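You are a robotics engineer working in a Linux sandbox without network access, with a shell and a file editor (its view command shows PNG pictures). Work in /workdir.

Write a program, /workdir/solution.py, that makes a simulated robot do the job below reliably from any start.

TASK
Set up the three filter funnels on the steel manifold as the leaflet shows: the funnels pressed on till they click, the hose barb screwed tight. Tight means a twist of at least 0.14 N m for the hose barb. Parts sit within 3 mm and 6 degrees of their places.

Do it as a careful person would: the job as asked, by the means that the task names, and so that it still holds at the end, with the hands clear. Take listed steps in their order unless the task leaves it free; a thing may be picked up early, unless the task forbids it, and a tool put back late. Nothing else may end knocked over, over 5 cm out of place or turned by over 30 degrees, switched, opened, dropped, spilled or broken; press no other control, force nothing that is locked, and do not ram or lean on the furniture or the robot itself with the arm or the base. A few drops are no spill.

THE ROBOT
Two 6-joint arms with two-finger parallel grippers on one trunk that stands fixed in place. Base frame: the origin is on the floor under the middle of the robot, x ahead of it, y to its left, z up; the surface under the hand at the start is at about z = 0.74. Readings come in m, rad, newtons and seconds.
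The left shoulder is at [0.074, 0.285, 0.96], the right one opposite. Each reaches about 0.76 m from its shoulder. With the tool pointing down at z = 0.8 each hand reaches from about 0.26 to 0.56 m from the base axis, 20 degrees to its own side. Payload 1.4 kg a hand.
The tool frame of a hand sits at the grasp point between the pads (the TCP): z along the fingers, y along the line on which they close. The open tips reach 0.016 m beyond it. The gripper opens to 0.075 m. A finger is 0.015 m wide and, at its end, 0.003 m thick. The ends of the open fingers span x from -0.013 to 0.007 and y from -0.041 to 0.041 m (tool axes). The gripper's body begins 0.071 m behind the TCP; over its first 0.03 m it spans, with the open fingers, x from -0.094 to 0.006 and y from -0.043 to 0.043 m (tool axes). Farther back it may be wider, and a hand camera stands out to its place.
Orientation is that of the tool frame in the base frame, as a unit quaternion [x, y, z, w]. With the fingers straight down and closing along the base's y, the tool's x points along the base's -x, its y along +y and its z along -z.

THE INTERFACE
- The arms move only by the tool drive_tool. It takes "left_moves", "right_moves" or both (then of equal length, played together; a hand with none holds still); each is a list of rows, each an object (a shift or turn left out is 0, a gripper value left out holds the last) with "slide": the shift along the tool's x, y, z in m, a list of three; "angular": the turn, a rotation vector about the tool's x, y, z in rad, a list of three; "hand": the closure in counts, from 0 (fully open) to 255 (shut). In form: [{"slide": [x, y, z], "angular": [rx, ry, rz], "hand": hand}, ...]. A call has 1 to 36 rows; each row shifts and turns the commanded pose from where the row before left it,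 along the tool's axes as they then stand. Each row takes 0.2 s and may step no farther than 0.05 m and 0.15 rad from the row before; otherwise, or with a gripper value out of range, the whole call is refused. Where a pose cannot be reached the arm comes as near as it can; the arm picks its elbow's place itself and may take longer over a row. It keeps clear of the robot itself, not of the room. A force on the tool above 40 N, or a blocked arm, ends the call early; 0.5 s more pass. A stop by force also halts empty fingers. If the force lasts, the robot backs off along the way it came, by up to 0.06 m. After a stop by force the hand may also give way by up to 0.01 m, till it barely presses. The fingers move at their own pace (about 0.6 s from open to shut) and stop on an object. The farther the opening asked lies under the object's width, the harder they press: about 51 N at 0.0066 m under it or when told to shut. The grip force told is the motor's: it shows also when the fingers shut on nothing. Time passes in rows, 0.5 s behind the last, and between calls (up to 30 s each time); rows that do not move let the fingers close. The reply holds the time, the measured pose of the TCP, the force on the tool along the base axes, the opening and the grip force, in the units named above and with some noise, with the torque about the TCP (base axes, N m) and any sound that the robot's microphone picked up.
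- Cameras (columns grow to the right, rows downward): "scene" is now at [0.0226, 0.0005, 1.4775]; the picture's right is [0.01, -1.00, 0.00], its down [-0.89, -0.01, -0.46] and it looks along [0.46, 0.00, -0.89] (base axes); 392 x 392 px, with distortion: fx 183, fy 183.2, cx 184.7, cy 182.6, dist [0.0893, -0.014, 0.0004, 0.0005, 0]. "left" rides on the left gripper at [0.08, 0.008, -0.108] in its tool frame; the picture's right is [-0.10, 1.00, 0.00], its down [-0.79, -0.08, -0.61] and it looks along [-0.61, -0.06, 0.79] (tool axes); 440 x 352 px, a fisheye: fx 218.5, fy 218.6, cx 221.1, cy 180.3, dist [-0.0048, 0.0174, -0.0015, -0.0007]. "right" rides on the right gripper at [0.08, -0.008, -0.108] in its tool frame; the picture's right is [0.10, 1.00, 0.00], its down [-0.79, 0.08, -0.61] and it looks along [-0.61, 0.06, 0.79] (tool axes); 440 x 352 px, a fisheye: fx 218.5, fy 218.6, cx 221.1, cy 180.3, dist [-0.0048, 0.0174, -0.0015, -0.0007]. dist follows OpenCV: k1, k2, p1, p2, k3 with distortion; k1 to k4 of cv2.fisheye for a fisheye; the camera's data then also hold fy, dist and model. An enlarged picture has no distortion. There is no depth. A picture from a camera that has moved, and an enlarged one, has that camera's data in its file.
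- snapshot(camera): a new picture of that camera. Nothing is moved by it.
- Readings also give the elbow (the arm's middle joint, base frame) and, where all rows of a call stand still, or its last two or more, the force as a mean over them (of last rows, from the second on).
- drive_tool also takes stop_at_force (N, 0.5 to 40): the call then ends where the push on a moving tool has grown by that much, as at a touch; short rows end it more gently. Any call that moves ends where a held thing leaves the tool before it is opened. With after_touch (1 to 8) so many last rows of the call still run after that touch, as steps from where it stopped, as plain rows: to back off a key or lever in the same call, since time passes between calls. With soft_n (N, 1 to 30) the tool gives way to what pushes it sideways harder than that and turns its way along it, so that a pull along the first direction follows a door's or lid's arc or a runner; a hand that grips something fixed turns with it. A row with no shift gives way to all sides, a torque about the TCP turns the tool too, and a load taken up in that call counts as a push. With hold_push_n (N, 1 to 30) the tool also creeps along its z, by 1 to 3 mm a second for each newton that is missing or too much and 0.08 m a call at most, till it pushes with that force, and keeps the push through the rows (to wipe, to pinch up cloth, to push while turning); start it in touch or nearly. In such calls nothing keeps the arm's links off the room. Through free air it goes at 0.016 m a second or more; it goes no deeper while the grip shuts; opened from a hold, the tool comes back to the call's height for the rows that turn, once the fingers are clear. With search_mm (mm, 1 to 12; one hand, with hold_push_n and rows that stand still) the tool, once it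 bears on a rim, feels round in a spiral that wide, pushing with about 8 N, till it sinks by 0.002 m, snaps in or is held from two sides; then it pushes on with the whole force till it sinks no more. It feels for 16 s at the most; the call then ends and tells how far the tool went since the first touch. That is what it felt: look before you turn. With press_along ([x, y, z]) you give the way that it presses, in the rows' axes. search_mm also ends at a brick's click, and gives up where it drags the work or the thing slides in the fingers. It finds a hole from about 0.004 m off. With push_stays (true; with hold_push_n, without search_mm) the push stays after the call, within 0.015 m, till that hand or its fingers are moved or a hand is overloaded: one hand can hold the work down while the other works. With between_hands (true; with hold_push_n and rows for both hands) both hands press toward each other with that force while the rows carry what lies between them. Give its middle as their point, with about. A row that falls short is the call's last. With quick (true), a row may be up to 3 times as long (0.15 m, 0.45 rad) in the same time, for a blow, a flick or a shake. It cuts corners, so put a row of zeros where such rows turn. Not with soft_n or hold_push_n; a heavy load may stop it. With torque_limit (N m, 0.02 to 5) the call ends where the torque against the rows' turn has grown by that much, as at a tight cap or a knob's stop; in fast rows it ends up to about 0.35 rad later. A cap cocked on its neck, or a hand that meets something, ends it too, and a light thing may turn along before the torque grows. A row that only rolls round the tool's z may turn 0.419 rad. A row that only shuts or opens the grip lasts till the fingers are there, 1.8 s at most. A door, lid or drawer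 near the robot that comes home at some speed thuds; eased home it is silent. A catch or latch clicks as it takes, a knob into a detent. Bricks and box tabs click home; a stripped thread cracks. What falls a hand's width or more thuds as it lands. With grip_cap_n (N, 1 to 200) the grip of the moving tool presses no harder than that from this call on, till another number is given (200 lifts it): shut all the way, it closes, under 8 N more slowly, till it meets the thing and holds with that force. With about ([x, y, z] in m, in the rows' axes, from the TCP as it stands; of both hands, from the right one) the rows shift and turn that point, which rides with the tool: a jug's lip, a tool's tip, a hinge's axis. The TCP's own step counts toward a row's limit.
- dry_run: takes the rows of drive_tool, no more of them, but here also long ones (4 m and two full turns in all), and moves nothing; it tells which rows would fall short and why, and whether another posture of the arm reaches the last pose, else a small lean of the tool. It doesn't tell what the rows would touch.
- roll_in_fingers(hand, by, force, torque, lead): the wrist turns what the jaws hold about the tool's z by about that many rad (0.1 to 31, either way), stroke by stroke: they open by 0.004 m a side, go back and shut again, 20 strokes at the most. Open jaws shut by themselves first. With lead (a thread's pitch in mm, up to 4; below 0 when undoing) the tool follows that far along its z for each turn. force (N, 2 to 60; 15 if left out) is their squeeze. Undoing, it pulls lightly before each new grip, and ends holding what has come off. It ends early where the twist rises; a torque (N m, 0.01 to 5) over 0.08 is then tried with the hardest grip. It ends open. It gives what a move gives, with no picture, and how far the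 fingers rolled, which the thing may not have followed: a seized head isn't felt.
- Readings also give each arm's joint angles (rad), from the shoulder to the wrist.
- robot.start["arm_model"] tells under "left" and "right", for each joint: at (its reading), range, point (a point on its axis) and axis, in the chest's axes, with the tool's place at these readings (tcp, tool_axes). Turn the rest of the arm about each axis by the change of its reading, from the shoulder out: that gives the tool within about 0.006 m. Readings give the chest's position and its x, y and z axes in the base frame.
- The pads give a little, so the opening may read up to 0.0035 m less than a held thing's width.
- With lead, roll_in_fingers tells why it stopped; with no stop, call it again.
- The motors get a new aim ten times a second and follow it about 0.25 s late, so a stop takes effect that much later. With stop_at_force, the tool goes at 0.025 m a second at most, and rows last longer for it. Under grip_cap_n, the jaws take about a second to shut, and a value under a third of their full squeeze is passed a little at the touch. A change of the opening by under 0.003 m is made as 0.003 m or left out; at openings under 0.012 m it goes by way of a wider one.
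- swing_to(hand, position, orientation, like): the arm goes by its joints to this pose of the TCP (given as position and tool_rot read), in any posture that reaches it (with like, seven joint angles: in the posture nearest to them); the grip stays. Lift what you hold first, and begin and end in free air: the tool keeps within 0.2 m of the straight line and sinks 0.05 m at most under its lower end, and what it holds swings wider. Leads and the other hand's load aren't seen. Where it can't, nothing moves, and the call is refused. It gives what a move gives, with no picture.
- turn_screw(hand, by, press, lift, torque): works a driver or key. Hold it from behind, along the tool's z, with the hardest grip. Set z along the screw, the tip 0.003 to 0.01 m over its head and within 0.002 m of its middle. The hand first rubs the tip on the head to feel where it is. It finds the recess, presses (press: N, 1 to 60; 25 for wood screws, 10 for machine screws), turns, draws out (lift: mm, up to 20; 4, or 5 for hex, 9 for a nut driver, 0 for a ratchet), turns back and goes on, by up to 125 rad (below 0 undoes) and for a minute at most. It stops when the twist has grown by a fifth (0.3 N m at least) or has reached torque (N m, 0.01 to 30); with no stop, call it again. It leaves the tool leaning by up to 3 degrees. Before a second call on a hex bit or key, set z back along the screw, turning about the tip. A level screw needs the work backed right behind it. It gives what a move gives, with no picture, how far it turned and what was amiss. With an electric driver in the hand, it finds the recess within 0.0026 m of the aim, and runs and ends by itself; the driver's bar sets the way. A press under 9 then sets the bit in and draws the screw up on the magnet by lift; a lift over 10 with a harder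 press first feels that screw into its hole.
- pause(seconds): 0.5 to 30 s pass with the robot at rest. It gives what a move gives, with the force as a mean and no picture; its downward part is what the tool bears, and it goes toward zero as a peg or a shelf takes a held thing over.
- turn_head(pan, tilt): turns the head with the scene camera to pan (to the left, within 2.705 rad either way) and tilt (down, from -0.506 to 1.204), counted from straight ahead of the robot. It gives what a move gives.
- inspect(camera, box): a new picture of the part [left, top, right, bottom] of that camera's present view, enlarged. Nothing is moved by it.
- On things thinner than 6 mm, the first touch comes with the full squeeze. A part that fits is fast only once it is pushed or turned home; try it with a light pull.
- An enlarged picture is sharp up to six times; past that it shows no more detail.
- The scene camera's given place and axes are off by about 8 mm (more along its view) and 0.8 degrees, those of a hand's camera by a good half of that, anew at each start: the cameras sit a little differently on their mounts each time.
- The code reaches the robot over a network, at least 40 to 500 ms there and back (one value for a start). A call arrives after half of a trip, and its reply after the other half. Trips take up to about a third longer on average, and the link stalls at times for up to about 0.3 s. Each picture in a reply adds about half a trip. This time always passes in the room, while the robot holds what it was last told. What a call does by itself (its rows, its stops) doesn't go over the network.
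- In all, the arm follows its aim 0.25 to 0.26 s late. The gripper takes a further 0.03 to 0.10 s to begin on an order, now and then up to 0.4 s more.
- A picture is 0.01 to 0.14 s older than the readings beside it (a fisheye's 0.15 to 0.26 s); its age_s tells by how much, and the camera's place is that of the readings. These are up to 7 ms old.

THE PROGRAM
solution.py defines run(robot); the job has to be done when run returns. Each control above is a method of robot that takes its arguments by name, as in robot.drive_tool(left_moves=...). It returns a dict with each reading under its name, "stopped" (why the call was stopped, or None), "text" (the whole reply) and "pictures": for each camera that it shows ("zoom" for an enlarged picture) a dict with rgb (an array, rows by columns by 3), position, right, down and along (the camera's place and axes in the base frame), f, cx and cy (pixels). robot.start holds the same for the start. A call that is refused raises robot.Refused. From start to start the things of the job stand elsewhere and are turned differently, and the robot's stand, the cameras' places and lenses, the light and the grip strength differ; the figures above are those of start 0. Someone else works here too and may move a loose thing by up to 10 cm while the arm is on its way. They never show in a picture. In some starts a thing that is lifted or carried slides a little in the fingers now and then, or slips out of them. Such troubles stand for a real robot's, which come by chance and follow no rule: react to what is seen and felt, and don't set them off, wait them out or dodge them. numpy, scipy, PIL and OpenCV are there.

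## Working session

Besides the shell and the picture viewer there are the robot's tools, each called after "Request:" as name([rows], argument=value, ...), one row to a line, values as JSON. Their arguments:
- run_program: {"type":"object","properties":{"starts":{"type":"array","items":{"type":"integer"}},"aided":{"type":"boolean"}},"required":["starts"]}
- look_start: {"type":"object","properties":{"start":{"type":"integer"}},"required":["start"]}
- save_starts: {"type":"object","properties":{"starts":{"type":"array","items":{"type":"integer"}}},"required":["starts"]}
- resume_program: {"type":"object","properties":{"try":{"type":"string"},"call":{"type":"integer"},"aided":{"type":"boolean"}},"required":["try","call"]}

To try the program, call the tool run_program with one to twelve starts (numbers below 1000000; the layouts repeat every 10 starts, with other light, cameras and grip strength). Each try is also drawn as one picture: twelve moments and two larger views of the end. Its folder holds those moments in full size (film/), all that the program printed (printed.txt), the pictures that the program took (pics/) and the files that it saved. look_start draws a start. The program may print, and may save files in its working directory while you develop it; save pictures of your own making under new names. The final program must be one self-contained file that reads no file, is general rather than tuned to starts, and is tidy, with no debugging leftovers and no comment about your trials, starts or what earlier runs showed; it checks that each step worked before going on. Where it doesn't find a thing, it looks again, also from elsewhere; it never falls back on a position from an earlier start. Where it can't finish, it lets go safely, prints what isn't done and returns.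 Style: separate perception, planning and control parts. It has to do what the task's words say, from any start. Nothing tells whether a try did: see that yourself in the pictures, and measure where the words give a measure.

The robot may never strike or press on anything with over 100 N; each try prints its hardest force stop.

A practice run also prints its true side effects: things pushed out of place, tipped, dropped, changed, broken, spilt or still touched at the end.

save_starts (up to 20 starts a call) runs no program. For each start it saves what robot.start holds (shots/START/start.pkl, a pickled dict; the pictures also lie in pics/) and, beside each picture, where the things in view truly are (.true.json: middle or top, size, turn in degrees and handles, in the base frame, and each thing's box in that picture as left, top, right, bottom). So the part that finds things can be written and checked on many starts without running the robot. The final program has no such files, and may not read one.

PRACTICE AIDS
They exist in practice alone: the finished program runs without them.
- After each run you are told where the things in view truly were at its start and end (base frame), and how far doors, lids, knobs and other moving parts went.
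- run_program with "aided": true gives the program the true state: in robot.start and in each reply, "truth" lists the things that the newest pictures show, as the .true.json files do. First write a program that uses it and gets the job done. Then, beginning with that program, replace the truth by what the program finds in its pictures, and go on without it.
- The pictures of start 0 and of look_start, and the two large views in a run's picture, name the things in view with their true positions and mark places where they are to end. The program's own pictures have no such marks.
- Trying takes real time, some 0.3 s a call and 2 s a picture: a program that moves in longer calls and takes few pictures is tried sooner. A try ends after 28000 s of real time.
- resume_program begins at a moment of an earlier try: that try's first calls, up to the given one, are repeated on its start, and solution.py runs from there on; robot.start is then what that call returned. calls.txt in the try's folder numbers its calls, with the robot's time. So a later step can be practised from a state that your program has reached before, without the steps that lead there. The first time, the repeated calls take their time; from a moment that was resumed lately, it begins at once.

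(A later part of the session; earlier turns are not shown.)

```bash
cd /workdir && cat src/a_geom.py src/b_models.py
```

```text
"""Sets up three filter funnels and a hose barb on a steel manifold."""
import itertools

import cv2
import numpy as np
from scipy.spatial import ConvexHull
from scipy.spatial.transform import Rotation


class Stuck(Exception):
    """A step can't be done as things stand."""


# ----------------------------------------------------------------------------
# Geometry
# ----------------------------------------------------------------------------
MM = 0.001
DEG = np.pi / 180
EX, EY, UP = np.eye(3)
norm = np.linalg.norm


def unit(v):
    v = np.asarray(v, float)
    return v / (norm(v, axis=-1, keepdims=True) + 1e-12)


def rot(w):
    return cv2.Rodrigues(np.asarray(w, float))[0]


def rotvec(R):
    w = 0.5 * np.array([R[2, 1] - R[1, 2], R[0, 2] - R[2, 0], R[1, 0] - R[0, 1]])
    sin, cos = norm(w), 0.5 * (R[0, 0] + R[1, 1] + R[2, 2] - 1)
    if cos < -0.9:
        return Rotation.from_matrix(R).as_rotvec()
    return w * (np.arctan2(sin, cos) / sin if sin > 1e-9 else 1.0)


def frame(p=(0, 0, 0), R=np.eye(3)):
    T = np.eye(4)
    T[:3, :3], T[:3, 3] = R, p
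    return T


def inv(T):
    return frame(-T[:3, 3] @ T[:3, :3], T[:3, :3].T)


def carry(T, points):
    return np.asarray(points) @ T[:3, :3].T + T[:3, 3]


def twist(x):
    """The frame made by the shift x[:3] and the rotation vector x[3:]."""
    return frame(x[:3], rot(x[3:]))


def untwist(T):
    return np.concatenate([T[:3, 3], rotvec(T[:3, :3])])


def shifted(T, d):
    T = np.array(T)
    T[..., :3, 3] += d
    return T


def turned(T, w, about):
    """T turned by the rotation vector w round a point."""
    R = rot(w)
    return frame(about + R @ (T[:3, 3] - about), R @ T[:3, :3])


def swing(a, b):
    """The least rotation vector that takes direction a to direction b."""
    w = np.cross(a, b)
    if norm(w) < 1e-9:
        w = np.cross(a, EX if abs(a[0]) < 0.9 else EY)
    return unit(w) * angle(a, b)


def angle(a, b):
    return np.arctan2(norm(np.cross(a, b)), np.dot(a, b))


def axis_frame(p, axis):
    return frame(p, rot(swing(UP, axis)))


def heading(yaw):
    return np.array([np.cos(yaw), np.sin(yaw), 0.0])


def level(v):
    return np.array([v[0], v[1], 0.0])


def wrap(a):
    return (a + np.pi) % (2 * np.pi) - np.pi


def ramp(x, low, high):
    return np.clip((x - low) / (high - low), 0, 1)


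def adjoint(T):
    """The matrix that takes a twist in T's own axes to a twist in the outer frame."""
    A = np.zeros((6, 6))
    A[:3, :3] = A[3:, 3:] = T[:3, :3]
    A[:3, 3:] = np.cross(T[:3, 3], T[:3, :3].T).T
    return A


def spin(axis, angles):
    """Frames turned about one coordinate axis (0, 1 or 2), one for each angle."""
    i, j = (axis + 1) % 3, (axis + 2) % 3
    T = np.zeros(np.shape(angles) + (4, 4))
    T[..., axis, axis] = T[..., 3, 3] = 1
    T[..., i, i] = T[..., j, j] = np.cos(angles)
    T[..., j, i] = np.sin(angles)
    T[..., i, j] = -T[..., j, i]
    return T


def between(A, B, shares):
    """Frames on the straight way from A to B."""
    w = rotvec(A[:3, :3].T @ B[:3, :3])
    return np.array([frame(A[:3, 3] + s * (B - A)[:3, 3], A[:3, :3] @ rot(s * w)) for s in shares])


def pierce(cylinder, eye, points, grow):
    """The share of the way from eye to each point at which it enters a cylinder; 1 if it doesn't."""
    at, z0, z1, r = cylinder
    e, d = (eye - at[:3, 3]) @ at[:3, :3], (points - eye) @ at[:3, :3] + 1e-12
    a, b = d[:, 0] ** 2 + d[:, 1] ** 2, d[:, :2] @ e[:2]
    disc = b * b - a * (e[:2] @ e[:2] - (r + grow) ** 2)
    root = np.sqrt(np.maximum(disc, 0))
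    t0, t1 = (z0 - grow - e[2]) / d[:, 2], (z1 + grow - e[2]) / d[:, 2]
    enter = np.maximum(np.maximum((-b - root) / a, np.minimum(t0, t1)), 0)
    leave = np.minimum(np.minimum((-b + root) / a, np.maximum(t0, t1)), 1)
    return np.where(enter < leave, enter, 1.0)


def unscreened(eye, points, screens):
    """Which points eye sees past all the screens, given as shapes with their poses."""
    seen = np.ones(len(points), bool)
    for shape, pose in screens:
        back = inv(pose)
        seen[seen] = ~shape.hides(carry(back, eye), carry(back, points[seen]), -0.15 * MM)
    return seen


class Shape:
    """A body of cylinders and convex blocks, with the edges that a camera sees on it.

    It is built in mm and answers in m.
    """

    def __init__(self):
        self.cylinders, self.blocks, self.rings, self.flanks, self.lines = [], [], [], [], []
        self.skin = np.zeros((0, 3))

    def _cover(self, points):
        self.skin = np.unique(np.vstack([self.skin, points]).round(6), axis=0)
        self.low, self.high = self.skin.min(0), self.skin.max(0)
        self.middle = (self.low + self.high) / 2
        self.reach = norm(self.skin - self.middle, axis=1).max()

    def ring(self, z, r, at=np.eye(4)):
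        self.rings.append((at, z * MM, r * MM))
        return self

    def polyline(self, points):
        self.lines += list(zip(np.array(points[:-1]) * MM, np.array(points[1:]) * MM))
        self._cover(np.array(points) * MM)
        return self

    def cylinder(self, z0, z1, r, at=np.eye(4), bevel=(0, 0), ends=(True, True), taper=0):
        """Adds a cylinder along the z axis of `at`; `ends` tells which rims show as edges."""
        self.cylinders.append((at, (z0 + bevel[0]) * MM, (z1 - bevel[1]) * MM, (r - taper) * MM))
        self.flanks.append((*self.cylinders[-1], r * MM))
        for z, cut, inward, drawn in zip((z0, z1), bevel, (1, -1), ends):
            if drawn:
                self.ring(z + inward * cut, r, at)
            if drawn and cut:
                self.ring(z, r - cut, at)
        around = spin(2, np.linspace(0, 2 * np.pi, 16 if r > 12 else 8, endpoint=False))[:, :3, 0]
        heights = np.linspace(z0, z1, 2 + int((z1 - z0) / 20))
        self._cover(carry(at, np.vstack([r * around + z * UP for z in heights]) * MM))
        return self

    def block(self, corners, spacing=20):
        """Adds the convex hull of the corners; the skin gets points along its edges."""
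        corners = np.array(corners) * MM
        hull = ConvexHull(corners)
        self.blocks.append(np.unique(hull.equations.round(7), axis=0))
        sides = {tuple(sorted(pair)) for face in hull.simplices for pair in itertools.combinations(face, 2)}
        for a, b in corners[np.array(sorted(sides))]:
            corners = np.vstack([corners, np.linspace(a, b, 2 + int(norm(b - a) / (spacing * MM)))[1:-1]])
        self._cover(corners)
        return self

    def box(self, low, high, uprights=True, spacing=20):
        (x0, y0, z0), (x1, y1, z1) = low, high
        outline = [(x0, y0), (x1, y0), (x1, y1), (x0, y1)]
        self.polyline([(x, y, z1) for x, y in outline + outline[:1]])
        for x, y in outline if uprights else []:
            self.polyline([(x, y, z0), (x, y, z1)])
        return self.block(list(itertools.product(*zip(low, high))), spacing)

    def edges(self, eye, step):
        """Points and tangents on the creases and on the outline, as far as eye sees them."""
        points, tangents, lines = [], [], list(self.lines)
        for at, z, r in self.rings:
            count = int(np.clip(2 * np.pi * r / step, 8, 90)) if r > min(1.8 * step, 7 * MM) else 0
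            a = np.linspace(0, 2 * np.pi, count, endpoint=False)
            c, s = np.cos(a)[:, None], np.sin(a)[:, None]
            points.append(at[:3, 3] + z * at[:3, 2] + r * (c * at[:3, 0] + s * at[:3, 1]))
            tangents.append(c * at[:3, 1] - s * at[:3, 0])
        for at, z0, z1, r1, r0 in self.flanks:
            x, y, z = (eye - at[:3, 3]) @ at[:3, :3]
            cos = (r0 + (r1 - r0) * (z - z0) / (z1 - z0)) / (np.hypot(x, y) + 1e-9)
            for a in np.arctan2(y, x) + np.arccos(cos) * np.array([-1, 1]) if abs(cos) < 0.95 else []:
                lines.append(carry(at, np.outer([r0, r1], heading(a)) + np.outer([z0, z1], UP)))
        for a, b in lines:
            n = int(np.clip(norm(np.cross(b - a, unit(a + b - 2 * eye))) / step, 1, 60))
            points.append(a + (np.arange(n)[:, None] + 0.5) / n * (b - a))
            tangents.append(np.tile(unit(b - a), (n, 1)))
        points, tangents = np.vstack(points), np.vstack(tangents)
        seen = ~self.hides(eye, points, -0.15 * MM)
        return points[seen], tangents[seen]

    def hides(self, eye, points, grow):
        """Which points lie behind this body, grown by `grow`, as seen from eye."""
        hidden = np.zeros(len(points), bool)
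        for cylinder in self.cylinders:
            hidden |= pierce(cylinder, eye, points, grow) < 1
        for planes in self.blocks:
            rate = (points - eye) @ planes[:, :3].T + 1e-12
            t = (grow - planes[:, 3] - planes[:, :3] @ eye) / rate
            hidden |= np.where(rate < 0, t, 0).max(1, initial=0) < np.where(rate > 0, t, 1).min(1, initial=1)
        return hidden

    def distance(self, points):
        """A lower bound on each point's signed distance from the body."""
        best = np.full(len(points), np.inf)
        for planes in self.blocks:
            best = np.minimum(best, (planes[:, :3] @ points.T + planes[:, 3:]).max(0))
        for at, z0, z1, r in self.cylinders:
            p = (points - at[:3, 3]) @ at[:3, :3]
            a, b = np.hypot(p[:, 0], p[:, 1]) - r, np.maximum(z0 - p[:, 2], p[:, 2] - z1)
            best = np.minimum(best, np.where(np.minimum(a, b) > 0, np.hypot(a, b), np.maximum(a, b)))
        return best


# ----------------------------------------------------------------------------
# Models of the kit and of the robot
# ----------------------------------------------------------------------------
SIDES = {"left": 1, "right": -1}
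TABLE_HEIGHT, BOARD_THICKNESS = 0.74, 8 * MM
CUPS, PORT = (-100 * MM, 0.0, 100 * MM), -172 * MM
LEAFLET = 0.2   # from the board's middle to the leaflet's foot
UPSIDE_DOWN = [*range(100, 151, 5), *range(-150, -99, 5)]   # pitches of the fingers on a part that lies on its head
HOLDERS = ((-105.1, -60), (-105.1, 40.1), (-105.1, 140.2), (-30, 325.3))


class Grip:
    """A way to hold a round part: across it at some height, with the fingers pitched against its axis.

    `pad` is the spot on the pads that meets the part; the fingertips keep between the heights `span`.
    """

    def __init__(self, pitch, height, width, pad, span=(-99, 99), cost=0.0):
        self.pitch, self.width, self.cost = pitch * DEG, width * MM, cost
        turn = spin(1, np.pi + self.pitch)
        tips = height + (np.array([(6.3, 0, 15.6), (-5, 0, 15.6)]) - pad) @ turn[:3, 2]
        height += max(span[0] - tips.min(), 0) if abs(pitch) < 90 else min(span[1] - tips.max(), 0)
        self.local = shifted(turn, (pad - height * turn[:3, 2]) * MM)   # the part's pose in the tool frame


def grips(pitches, *args, **options):
    return [Grip(pitch, *args, **options) for pitch in pitches]


class Kind:
    """One sort of part. All are round; z runs from the foot up the axis."""

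    def __init__(self, name, shape, paint, holds, rests, stands, seat, depth, weight, push, topple=None, places=CUPS):
        self.name, self.shape, self.grips = name, shape, holds
        self.height, self.radius = shape.high[2], shape.high[0]
        self.paint = paint                    # the colour of each cylinder; none for a bore
        self.rests = np.array(rests) * DEG    # tilts at which it can lie still, the likeliest first
        self.stands = np.array(stands) * DEG  # tilts at which the robot may put it down
        self.topple = topple                  # a tilt from which it falls to a better one, and that one
        self.places = places                  # where along the manifold one of them belongs
        self.seat = seat * MM                 # height of its foot in the finished manifold
        self.depth = depth * MM               # how far it goes into its seat
        self.weight = weight                  # in newtons
        self.push = push                      # the most newtons that it takes to bring it home


def barb_shape():
    shape = Shape().cylinder(0, 10, 4.9, bevel=(1, 0), ends=(True, False)).cylinder(10, 22, 12.85, ends=(False, False))
    for z in (24.4, 30.4, 36.4, 42.4):
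        shape.cylinder(z, min(z + 6, 48), 5.3, ends=(True, False), taper=1.6)
    return shape.ring(10, 12.5).ring(22, 12.5).ring(48, 3.8)


BASE = Kind("filter base",
            Shape().cylinder(0, 27, 13.45, bevel=(2, 0), ends=(True, False)).cylinder(26.8, 34.6, 27)
            .cylinder(34.6, 43, 22.7).ring(43, 5.4),
            ("dark", "blue", "blue"), grips([*range(-50, 76, 5), *UPSIDE_DOWN], 31, 54, (0, 0, 7), (-99, 40)),
            rests=(0, 62, 180), stands=[0], seat=43, depth=17, weight=0.4, push=12, topple=(78, 62))
SUPPORT = Kind("filter support",
               Shape().cylinder(0, 11.7, 5, ends=(True, False)).cylinder(11.7, 19, 20),
               ("white",) * 2, grips([*range(-35, 66, 5), *UPSIDE_DOWN], 15.3, 40, (0, 0, 9), (12.5, 16.5)),
               rests=(0, 35, 180, 90), stands=[0], seat=74.5, depth=12, weight=0.1, push=6, topple=(72, 35))
FUNNEL = Kind("filter funnel",
              Shape().cylinder(0, 12.2, 27.8).cylinder(12.2, 70, 27, ends=(False, True)).cylinder(-0.1, 70.1, 23.6)
              .ring(30.3, 27.1).ring(43.4, 27.1).ring(56.4, 27.1),
              ("dark", "amber", None),
              grips(range(-120, 121, 6), 42, 54, (-3, 0, 0)) + grips(range(-96, 97, 6), 54, 54, (0, 0, 7), cost=0.6),
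              rests=(91, 0, 180), stands=[91, 0], seat=78, depth=8, weight=0.4, push=25)
LID = Kind("funnel lid",
           Shape().cylinder(0, 7.3, 22.6, ends=(True, False)).cylinder(7.3, 9.7, 28.5).cylinder(9.7, 25, 8, bevel=(0, 1.5)),
           ("white",) * 3, grips(range(-25, 66, 5), 19, 16, (0, 0, 9), (13, 99)) + grips(UPSIDE_DOWN, 8.5, 57, (0, 0, 7)),
           rests=(0, 18, 144, 180), stands=[0], seat=141.5, depth=7, weight=0.15, push=6, topple=(62, 0))
BARB = Kind("hose barb", barb_shape(), ("amber",) * 6, grips(range(-120, 121, 6), 16, 26, (0, 0, 9)),
            rests=(90, 108, 52, 0), stands=[90], seat=44, depth=10, weight=0.6, push=3, places=[PORT])
STEPS = (BASE, SUPPORT, FUNNEL, LID, BARB)


def board_shape():
    shape = Shape().box((-165, -380, -8), (165, 380, 0), uprights=False, spacing=60)
    for x, y in HOLDERS:
        shape.box((x - 12.6, y - 12.6, 0), (x + 12.6, y + 12.6, 13)).ring(13, 5.4, frame([x * MM, y * MM, 0]))
    return shape


def manifold_shape():
    shape = Shape().cylinder(-189, 160, 13, axis_frame([0, 0, 26 * MM], EY))
    for y in (-140, 145):
        shape.box((-55, y - 6.5, 0), (55, y + 6.5, 21.7))
    for y in CUPS:
        shape.cylinder(42.3, 60, 18.4, frame(y * EY)).ring(60, 14.4, frame(y * EY))
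    return shape.cylinder(36, 54, 11, frame(PORT * EY), ends=(False, True)).ring(54, 5.4, frame(PORT * EY)).ring(41, 11.1, frame(PORT * EY))


def finger_shape(side):
    """One finger in the tool frame, with its pad at y = 0."""
    cuts = [(15.6, -5, 3), (-11, -28, 7), (-37, -56, 17), (-50, -92, 23), (-66, -94, 23)]
    slices = [[(x, side * y, z) for x in (6.3, back) for y in (0, thick)] for z, back, thick in cuts]
    shape = Shape()
    for a, b, spacing in zip(slices, slices[1:], (6, 14, 30, 40)):
        shape.block(a + b, spacing)
    return shape


def finger_outline(width):
    """The outline of both fingers as the hand's own camera sees it."""
    line = np.array([(6.7, 22.3, -48.1), (6.6, 9.4, -17.3), (6.3, 7.4, -11.3), (6.3, 2.6, 15.6), (5.4, 0.2, 15.6),
                     (-4.8, 0.1, 15.5), (-16.3, 0, 2.3), (-29.7, 0.9, -12.9), (-54, 2.5, -36.7)])
    line[:, 1] += width / MM / 2
    return Shape().polyline(line).polyline(line * (1, -1, 1))


FINGERS = {side: finger_shape(side) for side in (1, -1)}
PALM = (Shape().box((-94, -44, -92), (6, 44, -64), spacing=30)
        .cylinder(-200, -92, 32, frame([-44 * MM, 0, 0]))
        .box((-15, -13, -128), (75, 13, -110), spacing=30).box((68, -22, -135), (105, 22, -99)))
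LIMB = Shape().cylinder(-40, 300, 55)
FULL_OPENING = 75 * MM


def hand_corners(width):
    """The points of the hand that stand out most."""
    half = width / MM / 2
    corners = np.array([(6.3, half + 3, 15.6), (-5, half + 3, 15.6), (-92, half + 23, -50), (-94, half + 23, -70),
                        (6, half + 23, -50), (6, half + 23, -70), (105, 22, -99), (105, 22, -135), (-76, 20, -200)])
    return np.vstack([corners, corners * (1, -1, 1)]) * MM


class Arm:
    """Kinematics of one arm. Its joints: swivel, shoulder, elbow, wrist, side tilt and roll."""

    STIFFNESS = np.array([75, 75, 75, 11, 11, 11])   # N m / rad
    LEAST_ELBOW_BEND = 0.2
    MOST_SWIVEL = 1.25                               # farther inward, the upper arm meets the trunk
    PLATFORM, GIRTH = (0.167, 0.912), 0.053          # its front and top; the upper arm's radius

    def __init__(self, model, chest):
        used = [j for j, axis in enumerate(model["axis"]) if norm(axis) > 0.5]
        points, axes = np.array(model["point"])[used] + chest, unit(np.array(model["axis"])[used])
        tool = frame(model["tcp"] + chest, Rotation.from_matrix(np.transpose(model["tool_axes"])).as_matrix())
        wrist = points[5] + axes[5] * ((points[4] - points[5]) @ axes[5])
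        self.base = level(points[0]) + points[1, 2] * UP
        self.offset = norm(points[1] - self.base)
        self.links = norm([points[2] - points[1], points[3] - points[2], wrist - points[3]], axis=1)
        self.tcp = (tool[:3, 3] - wrist) @ tool[:3, :3]
        q = self.joints(tool)
        sense = np.sign((self.screws(q)[3:].T * axes).sum(1))
        room = np.array(model["range"])[used] - np.array(model["at"])[used, None]
        self.limits = np.sort(q[:, None] + sense[:, None] * room)
        self.limits[2, 0] = self.LEAST_ELBOW_BEND
        self.limits[0] = np.sort(np.sign(self.base[1]) * np.array([-self.MOST_SWIVEL, np.pi / 2]))

    def joints(self, T):
        """Joint angles for tool poses; beyond reach, the elbow comes out straight."""
        wrist = T[..., :3, 3] - T[..., :3, :3] @ self.tcp - self.base
        swivel = np.arctan2(wrist[..., 1], wrist[..., 0])
        R = spin(2, -swivel) @ T
        pitch = np.arctan2(R[..., 0, 2], R[..., 2, 2]) % (2 * np.pi)
        tilt, roll = np.arcsin(np.clip(-R[..., 1, 2], -1, 1)), np.arctan2(R[..., 1, 0], R[..., 1, 1])
        upper, fore, last = self.links
        out = np.hypot(wrist[..., 0], wrist[..., 1]) - self.offset - last * np.sin(pitch)
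        up = wrist[..., 2] - last * np.cos(pitch)
        elbow = np.arccos(np.clip((out ** 2 + up ** 2 - upper ** 2 - fore ** 2) / (2 * upper * fore), -1, 1))
        shoulder = np.arctan2(out, up) - np.arctan2(fore * np.sin(elbow), upper + fore * np.cos(elbow))
        return np.stack([swivel, shoulder, elbow, pitch - shoulder - elbow, tilt, roll], -1)

    def knuckles(self, q):
        """The shoulder, the elbow and the two wrist points."""
        lean = np.cumsum(q[..., 1:4], -1)
        out = self.offset + np.insert(np.cumsum(self.links * np.sin(lean), -1), 0, 0, -1)
        up = np.insert(np.cumsum(self.links * np.cos(lean), -1), 0, 0, -1)
        return self.base + np.stack([out * np.cos(q[..., :1]), out * np.sin(q[..., :1]), up], -1)

    def pose(self, q):
        T = spin(2, q[..., 0]) @ spin(1, q[..., 1:4].sum(-1)) @ spin(0, q[..., 4]) @ spin(2, q[..., 5])
        T[..., :3, 3] = self.knuckles(q)[..., 3, :] + T[..., :3, :3] @ self.tcp
        return T

    def screws(self, q):
        """The twist of the tool in the base frame per turn of each joint, as columns."""
        wrist = spin(2, q[..., 0]) @ spin(1, q[..., 1:4].sum(-1))
        across = wrist[..., :3, 1]
        axes = np.stack([0 * across + UP, across, across, across, wrist[..., :3, 0], self.pose(q)[..., :3, 2]], -2)
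        points = np.insert(self.knuckles(q)[..., [0, 1, 2, 3, 3], :], 0, self.base, -2)
        return np.concatenate([np.cross(points, axes), axes], -1).swapaxes(-1, -2)

    def room(self, q):
        """How far the nearest joint is from its limit."""
        return np.minimum(q - self.limits[:, 0], self.limits[:, 1] - q).min(-1)

    def within(self, q):
        """The nearest posture that keeps off the joints' limits."""
        return np.clip(q, *(self.limits + (0.04, -0.04)).T)

    def clearance(self, q):
        """How far the hand is from the room that is kept free round the robot's platform and upper arm."""
        T, knuckles = self.pose(q), self.knuckles(q)
        points = hand_corners(FULL_OPENING) @ T[..., :3, :3].swapaxes(-1, -2) + T[..., None, :3, 3]
        upper, out = knuckles[..., 1:2, :] - knuckles[..., :1, :], points - knuckles[..., :1, :]
        along = np.clip((out * upper).sum(-1, keepdims=True) / self.links[0] ** 2, 0, 1)
        from_platform = np.maximum(points[..., 0] - self.PLATFORM[0], points[..., 2] - self.PLATFORM[1])
        return np.minimum(from_platform, norm(out - along * upper, axis=-1) - self.GIRTH).min(-1)
```

```bash
cd /workdir && cat src/d_pic.py
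```

```text
# ----------------------------------------------------------------------------
# Perception
# ----------------------------------------------------------------------------
class Picture:
    """One picture with its lens; points are given in the camera's own frame."""

    COLOURS = ("blue", "amber", "white", "dark")

    def __init__(self, data):
        self.rgb = np.ascontiguousarray(data["rgb"])
        self.size = np.array(self.rgb.shape[1::-1])
        self.f = np.array([data["f"], data.get("fy", data["f"])])
        self.centre = np.array([data["cx"], data["cy"]])
        self.model, self.dist = data.get("model"), data.get("dist")
        axes = np.array([data["right"], data["down"], data["along"]]).T
        self.told = frame(data["position"], Rotation.from_matrix(axes).as_matrix())
        self._slopes, self._edge_maps, self._colour_maps, self.grain = None, {}, None, None

    def project(self, X):
        if self.model == "fisheye":
            r = np.hypot(X[..., 0], X[..., 1]) + 1e-12
            t = np.arctan2(r, X[..., 2])
            bend = np.polyval([*self.dist[3::-1], 1], np.minimum(t * t, 2.0))
            xy = X[..., :2] * (t * bend / r)[..., None]
        else:
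            xy = X[..., :2] / np.maximum(X[..., 2:], 1e-4)
            if self.model:
                k1, k2, p1, p2, k3 = self.dist
                r2 = np.minimum((xy * xy).sum(-1, keepdims=True), 4.0)
                lean = np.array([p2, p1])
                xy = xy * (np.polyval([k3, k2, k1, 1], r2) + 2 * (xy @ lean)[..., None]) + r2 * lean
        return xy * self.f + self.centre

    def shows(self, u, margin=3):
        inside = ((u > margin) & (u < self.size - 1 - margin)).all(-1)
        if self.model == "fisheye":
            inside &= norm((u - self.centre) / self.f, axis=-1) < 1.0
        return inside

    def colour_maps(self):
        """How well each pixel matches each of the COLOURS, from 0 to 1."""
        if self._colour_maps is None:
            r, g, b = cv2.split(cv2.GaussianBlur(self.rgb.astype(np.float32), (0, 0), 1) + 8)
            cold = (b - r) / (b + r)
            self._colour_maps = np.array([ramp(cold, 0.05, 0.28), ramp(-cold, 0.12, 0.25),
                                          ramp(-abs(cold + 0.03), -0.17, -0.1) * ramp(g, 70, 120),
                                          ramp(-g, -170, -110) * ramp(-cold, -0.3, -0.15)])
        return self._colour_maps

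    def slopes(self):
        """Colour gradients (brightness and two colour differences) along columns and rows."""
        if self._slopes is None:
            mix = np.float32([[0.3, 0.45, 0.25], [0.7, -0.7, 0], [0.35, 0.35, -0.7]])
            im = cv2.GaussianBlur(cv2.transform(self.rgb.astype(np.float32), mix), (0, 0), 0.7)
            self._slopes = [cv2.Sobel(im, -1, *d, scale=0.125) for d in ((1, 0), (0, 1))]
            power = (self._slopes[0] ** 2 + self._slopes[1] ** 2).sum(-1)[::3, ::3]
            self.grain = max(0.5, float(np.sqrt(np.percentile(power, 40))))
        return self._slopes

    def edge_peaks(self, u, normals, reach):
        """Offsets along each normal at which an edge may lie, and their merit from 0 to 1."""
        at = (u[:, None] + np.arange(-reach - 1, reach + 2)[:, None] * normals[:, None]).astype(np.float32)
        gx, gy = (cv2.remap(g, at, None, cv2.INTER_LINEAR) for g in self.slopes())
        nx, ny = normals[:, :1, None], normals[:, 1:, None]
        across, along = norm(gx * nx + gy * ny, axis=-1), norm(gy * nx - gx * ny, axis=-1)
        before, mid, after = across[:, :-2], across[:, 1:-1], across[:, 2:]
        peak = (mid > before) & (mid >= after)
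        fine = peak * 0.5 * (after - before) / np.maximum(2 * mid - before - after, 1e-6)
        return np.arange(-reach, reach + 1) + fine, peak * self._merit(mid, along[:, 1:-1])

    def _merit(self, across, along):
        clean = np.maximum(across - 1.5 * along - 0.7 * self.grain, 0)
        return clean / (clean + 1.5 * self.grain + 1)

    def edge_maps(self, shrink):
        """Edge merit for each of eight directions, at a reduced size."""
        if shrink not in self._edge_maps:
            gx, gy = self.slopes()
            xx, xy, yy = (np.einsum("ijk,ijk->ij", a, b) for a, b in ((gx, gx), (gx, gy), (gy, gy)))
            turns = [(float(np.cos(a)), float(np.sin(a))) for a in np.arange(8) * np.pi / 8]
            power = [np.sqrt(np.abs(xx * c * c + xy * 2 * c * s + yy * s * s)) for c, s in turns]
            maps = [self._merit(power[k], power[k - 4]) for k in range(8)]
            maps = [cv2.GaussianBlur(m, (0, 0), 0.8 * shrink)[::shrink, ::shrink] for m in maps]
            self._edge_maps[shrink] = np.minimum(np.array(maps) * (0.7 + 0.3 * shrink), 0.8)
        return self._edge_maps[shrink]


def direction_bins(normals):
    return np.round(np.arctan2(normals[:, 1], normals[:, 0]) * 8 / np.pi).astype(int) % 8


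def slide_template(maps, layers, u, reach):
    """The sum of maps[layer] over the points u, for every shift of up to `reach` pixels."""
    total = np.zeros((2 * reach + 1, 2 * reach + 1), np.float32)
    corner = np.round(u).astype(int) - reach
    start, stop = np.maximum(corner, 0), np.minimum(corner + len(total), maps.shape[:0:-1])
    table = np.column_stack([layers, start, stop, start - corner, stop - corner])[(stop > start).all(1)]
    for layer, x0, y0, x1, y1, a0, b0, a1, b1 in table.tolist():
        total[b0:b1, a0:a1] += maps[layer, y0:y1, x0:x1]
    return total


class Belief:
    """A Kalman filter over the poses of things and cameras and the errors of the arms."""

    def __init__(self):
        self.members, self.cov = [], np.zeros((0, 0))

    def enrol(self, member, sigma):
        span = slice(len(self.cov), len(self.cov) + len(sigma))
        self.members.append(member)
        self.cov = np.pad(self.cov, (0, len(sigma)))
        self.loosen(span, sigma)
        return span

    def loosen(self, span, sigma, keep=1.0, axes=None):
        """Keeps a share of what is known of these unknowns and adds new doubt along the axes."""
        self.cov[span] *= np.reshape(keep, (-1, 1))
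        self.cov[:, span] *= keep
        doubt = np.diag(sigma) if axes is None else axes * sigma
        self.cov[span, span] += doubt @ doubt.T

    def update(self, B, spread, z, information):
        """Takes in the best fit z of B @ error, whose prior covariance was `spread`."""
        gain = self.cov @ B.T
        step = gain @ np.linalg.solve(spread, z)
        self.cov = self.cov - gain @ information @ np.linalg.solve(np.eye(len(z)) + spread @ information, gain.T)
        self.cov = (self.cov + self.cov.T) / 2
        for member in self.members:
            member.correct(step[member.span])


def doubt(mm, degrees):
    """Standard deviations of a pose."""
    return np.concatenate([np.broadcast_to(mm, 3) * MM, np.broadcast_to(degrees, 3) * DEG])


class Body:
    """Something with an uncertain pose, which may ride on another body or on a tool."""

    def __init__(self, belief, local, sigma, parent=None, shape=None):
        self.belief, self.local, self.parent, self.shape = belief, local, parent, shape
        self.span = belief.enrol(self, sigma)

    @property
    def pose(self):
        return self.local if self.parent is None else self.parent.pose @ self.local

    @property
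    def middle(self):
        return carry(self.pose, self.shape.middle)

    def correct(self, step):
        self.local = self.local @ twist(step)

    def screws(self):
        """Its twist in the base frame per unit of each unknown of the belief."""
        J = np.zeros((6, len(self.belief.cov))) if self.parent is None else self.parent.screws()
        J[:, self.span] += adjoint(self.pose)
        return J

    def loosen(self, sigma, axes=None, keep=1.0):
        """Adds doubt along the axes of a frame: by default the base's, at the body's middle."""
        axes = frame(self.middle) if axes is None else axes
        self.belief.loosen(self.span, sigma, keep, adjoint(inv(self.pose) @ axes))

    def put(self, pose, sigma, parent=None, axes=None):
        self.parent, self.local = parent, pose if parent is None else inv(parent.pose) @ pose
        self.loosen(sigma, axes, keep=0.0)


class Thing(Body):
    """The board, the manifold or a part of the kit: lost, fixed, loose, held or seated."""

    def __init__(self, belief, shape, kind=None):
        super().__init__(belief, np.eye(4), doubt(1, 1), shape=shape)
        self.kind, self.state, self.seen, self.fetched = kind, "lost", False, False

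    def near(self, pose, distance, tilt):
        """Whether it lies at a pose, but for a turn about its axis."""
        return norm(self.middle - carry(pose, self.shape.middle)) < distance and angle(self.pose[:3, 2], pose[:3, 2]) < tilt


class Tool:
    """Where a gripper truly is: its reading, corrected by what the cameras taught about the arm."""

    PLAY = np.array([0.1, 0.04, 0.05, 0.1, 0.15, 0.2]) * DEG
    BACKLASH = np.array([0.13, 0, 0, 0, 0.05, 0.1]) * DEG
    USUAL = np.array([0, 0.5, 1.2, 1.1, 0, 0])

    def __init__(self, belief, arm, told, width):
        self.belief, self.arm, self.width = belief, arm, width
        self.q, self.base, self.slack = arm.joints(told), np.eye(4), np.zeros(6)
        self.weights = np.concatenate([np.zeros(18), np.array([1.2, 0.5, 0.8, -0.22]) * DEG])
        offsets, gains, sags = [0.5, 1.5, 1.5, 3, 1.5, 2.5], [0.15, 0.3, 0.3, 0.3, 0.3, 0.15], [0.8, 0.3, 0.3, 0.12]
        self.span = belief.enrol(self, np.concatenate([self.PLAY, np.array(offsets + gains + sags) * DEG,
                                                       doubt((12, 6, 8), (0.3, 0.7, 0.5))]))
        self._refresh()
        B = (adjoint(inv(self.pose)) @ self.screws())[:3]
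        belief.update(B, B @ belief.cov @ B.T, np.zeros(3), np.eye(3) / (7 * MM) ** 2)

    def _terms(self, q):
        """Joint errors per unit of each weight: play, offsets, gains and sag under gravity."""
        terms = np.zeros(q.shape + (22,))
        j, hand_out = np.arange(6), np.sin(q[..., 1:4].sum(-1))
        terms[..., j, j] = terms[..., j, j + 6] = 1
        terms[..., j, j + 12] = q - self.USUAL
        terms[..., 2, 18] = np.sin(q[..., 1] + q[..., 2]) - 0.9
        terms[..., 2, 19] = terms[..., 3, 20] = hand_out
        terms[..., 4, 21] = np.tanh(q[..., 4] / 0.06)
        return terms

    def poses(self, q):
        """True poses at joint readings q."""
        return self.base @ self.arm.pose(q + self._terms(q) @ self.weights + self.slack)

    def joints(self, poses):
        """Joint readings at which the tool truly has these poses."""
        q = true = self.arm.joints(inv(self.base) @ poses)
        for _ in range(2):
            q = true - self._terms(q) @ self.weights - self.slack
        return q

    def lean(self, q, force, point):
        """How far the aim has to lie beyond readings q for the tool to press straight down at a point."""
        screws = adjoint(self.base) @ self.arm.screws(q + self._terms(q) @ self.weights)
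        return -force * np.concatenate([UP, np.cross(point, UP)]) @ screws / Arm.STIFFNESS

    def _refresh(self):
        self.pose = self.poses(self.q)

    def follow(self, q):
        """The joints have moved on to q, so the play in them has settled anew."""
        keep = np.exp(-np.abs(q - self.q) / 0.05)
        self.belief.loosen(slice(self.span.start, self.span.start + 6), self.PLAY * np.sqrt(1 - keep ** 2), keep)
        self.weights[:6] *= keep
        self.slack = np.clip(self.slack - 0.5 * (q - self.q), -self.BACKLASH, self.BACKLASH)
        self.q = q
        self._refresh()

    def correct(self, step):
        self.weights = self.weights + step[:22]
        self.base = self.base @ frame(self.arm.base) @ twist(step[22:]) @ frame(-self.arm.base)
        self._refresh()

    def screws(self):
        J, terms = np.zeros((6, len(self.belief.cov))), self._terms(self.q)
        joints = adjoint(self.base) @ self.arm.screws(self.q + terms @ self.weights)
        J[:, self.span] = np.hstack([joints @ terms, adjoint(self.base @ frame(self.arm.base))])
        return J

    @property
    def shape(self):
        return finger_outline(self.width)

    def solids(self, whole=True):
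        """Shapes and poses of the fingers and, if asked, of the whole hand and arm."""
        fingers = [(shape, self.pose @ frame(side * self.width / 2 * EY)) for side, shape in FINGERS.items()]
        points = self.arm.knuckles(self.q)
        limbs = [(LIMB, axis_frame(a, b - a)) for a, b in zip(points[:2], points[1:])]
        return fingers + ([(PALM, self.pose)] + limbs if whole else [])


class Sighting:
    """The edges of one body as a picture should show them; z is a twist of the body."""

    def __init__(self, picture, camera, shape, pose, screens=(), spacing=5):
        self.picture, self.shape, self.relative = picture, shape, inv(camera) @ pose
        eye = camera[:3, 3]
        step = spacing * max(0.1, norm(carry(pose, shape.middle) - eye)) / picture.f[0]
        points, tangents = shape.edges(carry(inv(pose), eye), step)
        ahead = carry(self.relative, points)
        seen = picture.shows(picture.project(ahead)) & (ahead[:, 2] > 0.03)
        seen[seen] = unscreened(eye, carry(pose, points[seen]), screens if seen.any() else [])
        self.points, self.tangents, self.share = points[seen], tangents[seen], seen.mean()

    def outline(self):
        """Which of the edge points have the background on one side."""
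        eye = inv(self.relative)[:3, 3]
        aside = 0.4 * MM * unit(np.cross(self.points - eye, self.tangents))
        return ~np.all([self.shape.hides(eye, 2 * (self.points + d) - eye, 0) for d in (aside, -aside)], 0)

    def project(self, z=np.zeros(6)):
        """Pixels and normals of the edge points."""
        T = self.relative @ twist(z)
        u = self.picture.project(carry(T, self.points))
        along = unit(self.picture.project(carry(T, self.points + 1e-4 * self.tangents)) - u)
        return u, along[:, ::-1] * (-1, 1)

    def flow(self, z=np.zeros(6)):
        """How the pixels move with z."""
        T = self.relative @ twist(z)
        X = carry(T, self.points)
        g = (self.picture.project(X[:, None] + 1e-6 * T[:3, :3].T) - self.picture.project(X)[:, None]) / 1e-6
        g = g.transpose(0, 2, 1)
        return np.concatenate([g, np.cross(self.points[:, None], g)], -1)


class EdgeFit:
    """Finds the twists, given their prior covariance, that lay sightings on a picture's edges."""

    WEIGHT = 0.15   # neighbouring edge points err together, so each counts for less than one

    def __init__(self, sightings, spread):
        self.sightings, self.spread, self.picture = sightings, spread, sightings[0].picture
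        self.prior = np.linalg.inv(spread)
        fits = [self._refine(z) for z in self._starts()]
        _, self.z, self.information, merits = max(fits, key=lambda fit: fit[0])
        found, outline = ramp(merits, 0.03, 0.25), np.concatenate([s.outline() for s in sightings])
        # An inner edge between faces of one colour may not show, so missing it counts for little.
        self.quality = found.sum() / (found.sum() + (1 - found) @ np.where(outline, 1, 0.3) + 1)
        self.surprise = self.z @ self.prior @ self.z

    def _linearise(self, z):
        twists = z.reshape(-1, 6)
        u, normals = (np.vstack(a) for a in zip(*[s.project(t) for s, t in zip(self.sightings, twists)]))
        flow, row = np.zeros((len(u), 2, len(z))), 0
        for k, (s, t) in enumerate(zip(self.sightings, twists)):
            flow[row:row + len(s.points), :, 6 * k:6 * k + 6] = s.flow(t)
            row += len(s.points)
        return u, normals, flow

    def _starts(self):
        """Rough fits: samples of the prior, each slid over the picture to where it fits best."""
        zero = np.zeros(len(self.spread))
        u, normals, flow = self._linearise(zero)
        drift = flow.mean(0)
        shifts = drift @ self.spread @ drift.T + 1e-6 * np.eye(2)
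        gain = self.spread @ drift.T @ np.linalg.inv(shifts)
        samples = np.random.default_rng(0).standard_normal((400, len(zero))) @ np.linalg.cholesky(self.spread).T
        samples = np.vstack([zero, 1.2 * (samples - samples @ drift.T @ gain.T)])
        few = slice(None, None, 1 + len(u) // 160)
        bends = samples @ np.einsum("nij,ni->nj", flow[few], normals[few]).T
        reach = min(3.5 * np.sqrt(np.linalg.eigvalsh(shifts)[1]) + 1, 150)
        shrink = 1 if reach < 15 else 2 if reach < 50 else 3
        grid = np.arange(-int(reach / shrink), int(reach / shrink) + 1) * shrink
        grid = np.stack(np.meshgrid(grid, grid), -1)
        unlikely = np.einsum("abi,ij,abj->ab", grid, np.linalg.inv(shifts + np.eye(2)), grid)
        found, apart = [], np.full(len(samples), np.inf)
        while len(found) < 60 and apart.max() > 1.2 * shrink:
            k = np.argmax(apart > max(1.2 * shrink, np.median(apart))) if found else 0
            apart = np.minimum(apart, np.sqrt(np.mean((bends - bends[k]) ** 2, 1)))
            fit = slide_template(self.picture.edge_maps(shrink), direction_bins(normals[few]),
                                 (u + flow @ samples[k])[few] / shrink, len(grid) // 2)
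            fit = fit / len(u[few]) - 0.004 * (unlikely + min(samples[k] @ self.prior @ samples[k], 6))
            best = np.unravel_index(fit.argmax(), fit.shape)
            found.append((fit[best], samples[k] + gain @ grid[best]))
        return [z for _, z in sorted(found, key=lambda f: -f[0])[:3]] + [zero]

    def _refine(self, z):
        for reach, widths in ((7, (3, 2.5, 2)), (5, (2, 1.5, 1.2)), (3, (1, 0.8, 0.8))):
            u, normals, flow = self._linearise(z)
            A, rows, z0 = np.einsum("nij,ni->nj", flow, normals), np.arange(len(u)), z
            offsets, merits = self.picture.edge_peaks(u, normals, reach)
            for width in np.repeat(widths, 2):
                near = merits * np.exp(-0.5 * ((offsets - (A @ (z - z0))[:, None]) / width) ** 2)
                chosen = near.argmax(1)
                weighted = A.T * (near[rows, chosen] * self.WEIGHT / min(width, 1.5) ** 2)
                information = weighted @ A
                z = np.linalg.solve(information + self.prior, weighted @ (offsets[rows, chosen] + A @ z0))
        merits = near[rows, chosen]
        return np.sqrt(merits).sum() - z @ self.prior @ z, z, information, merits
```

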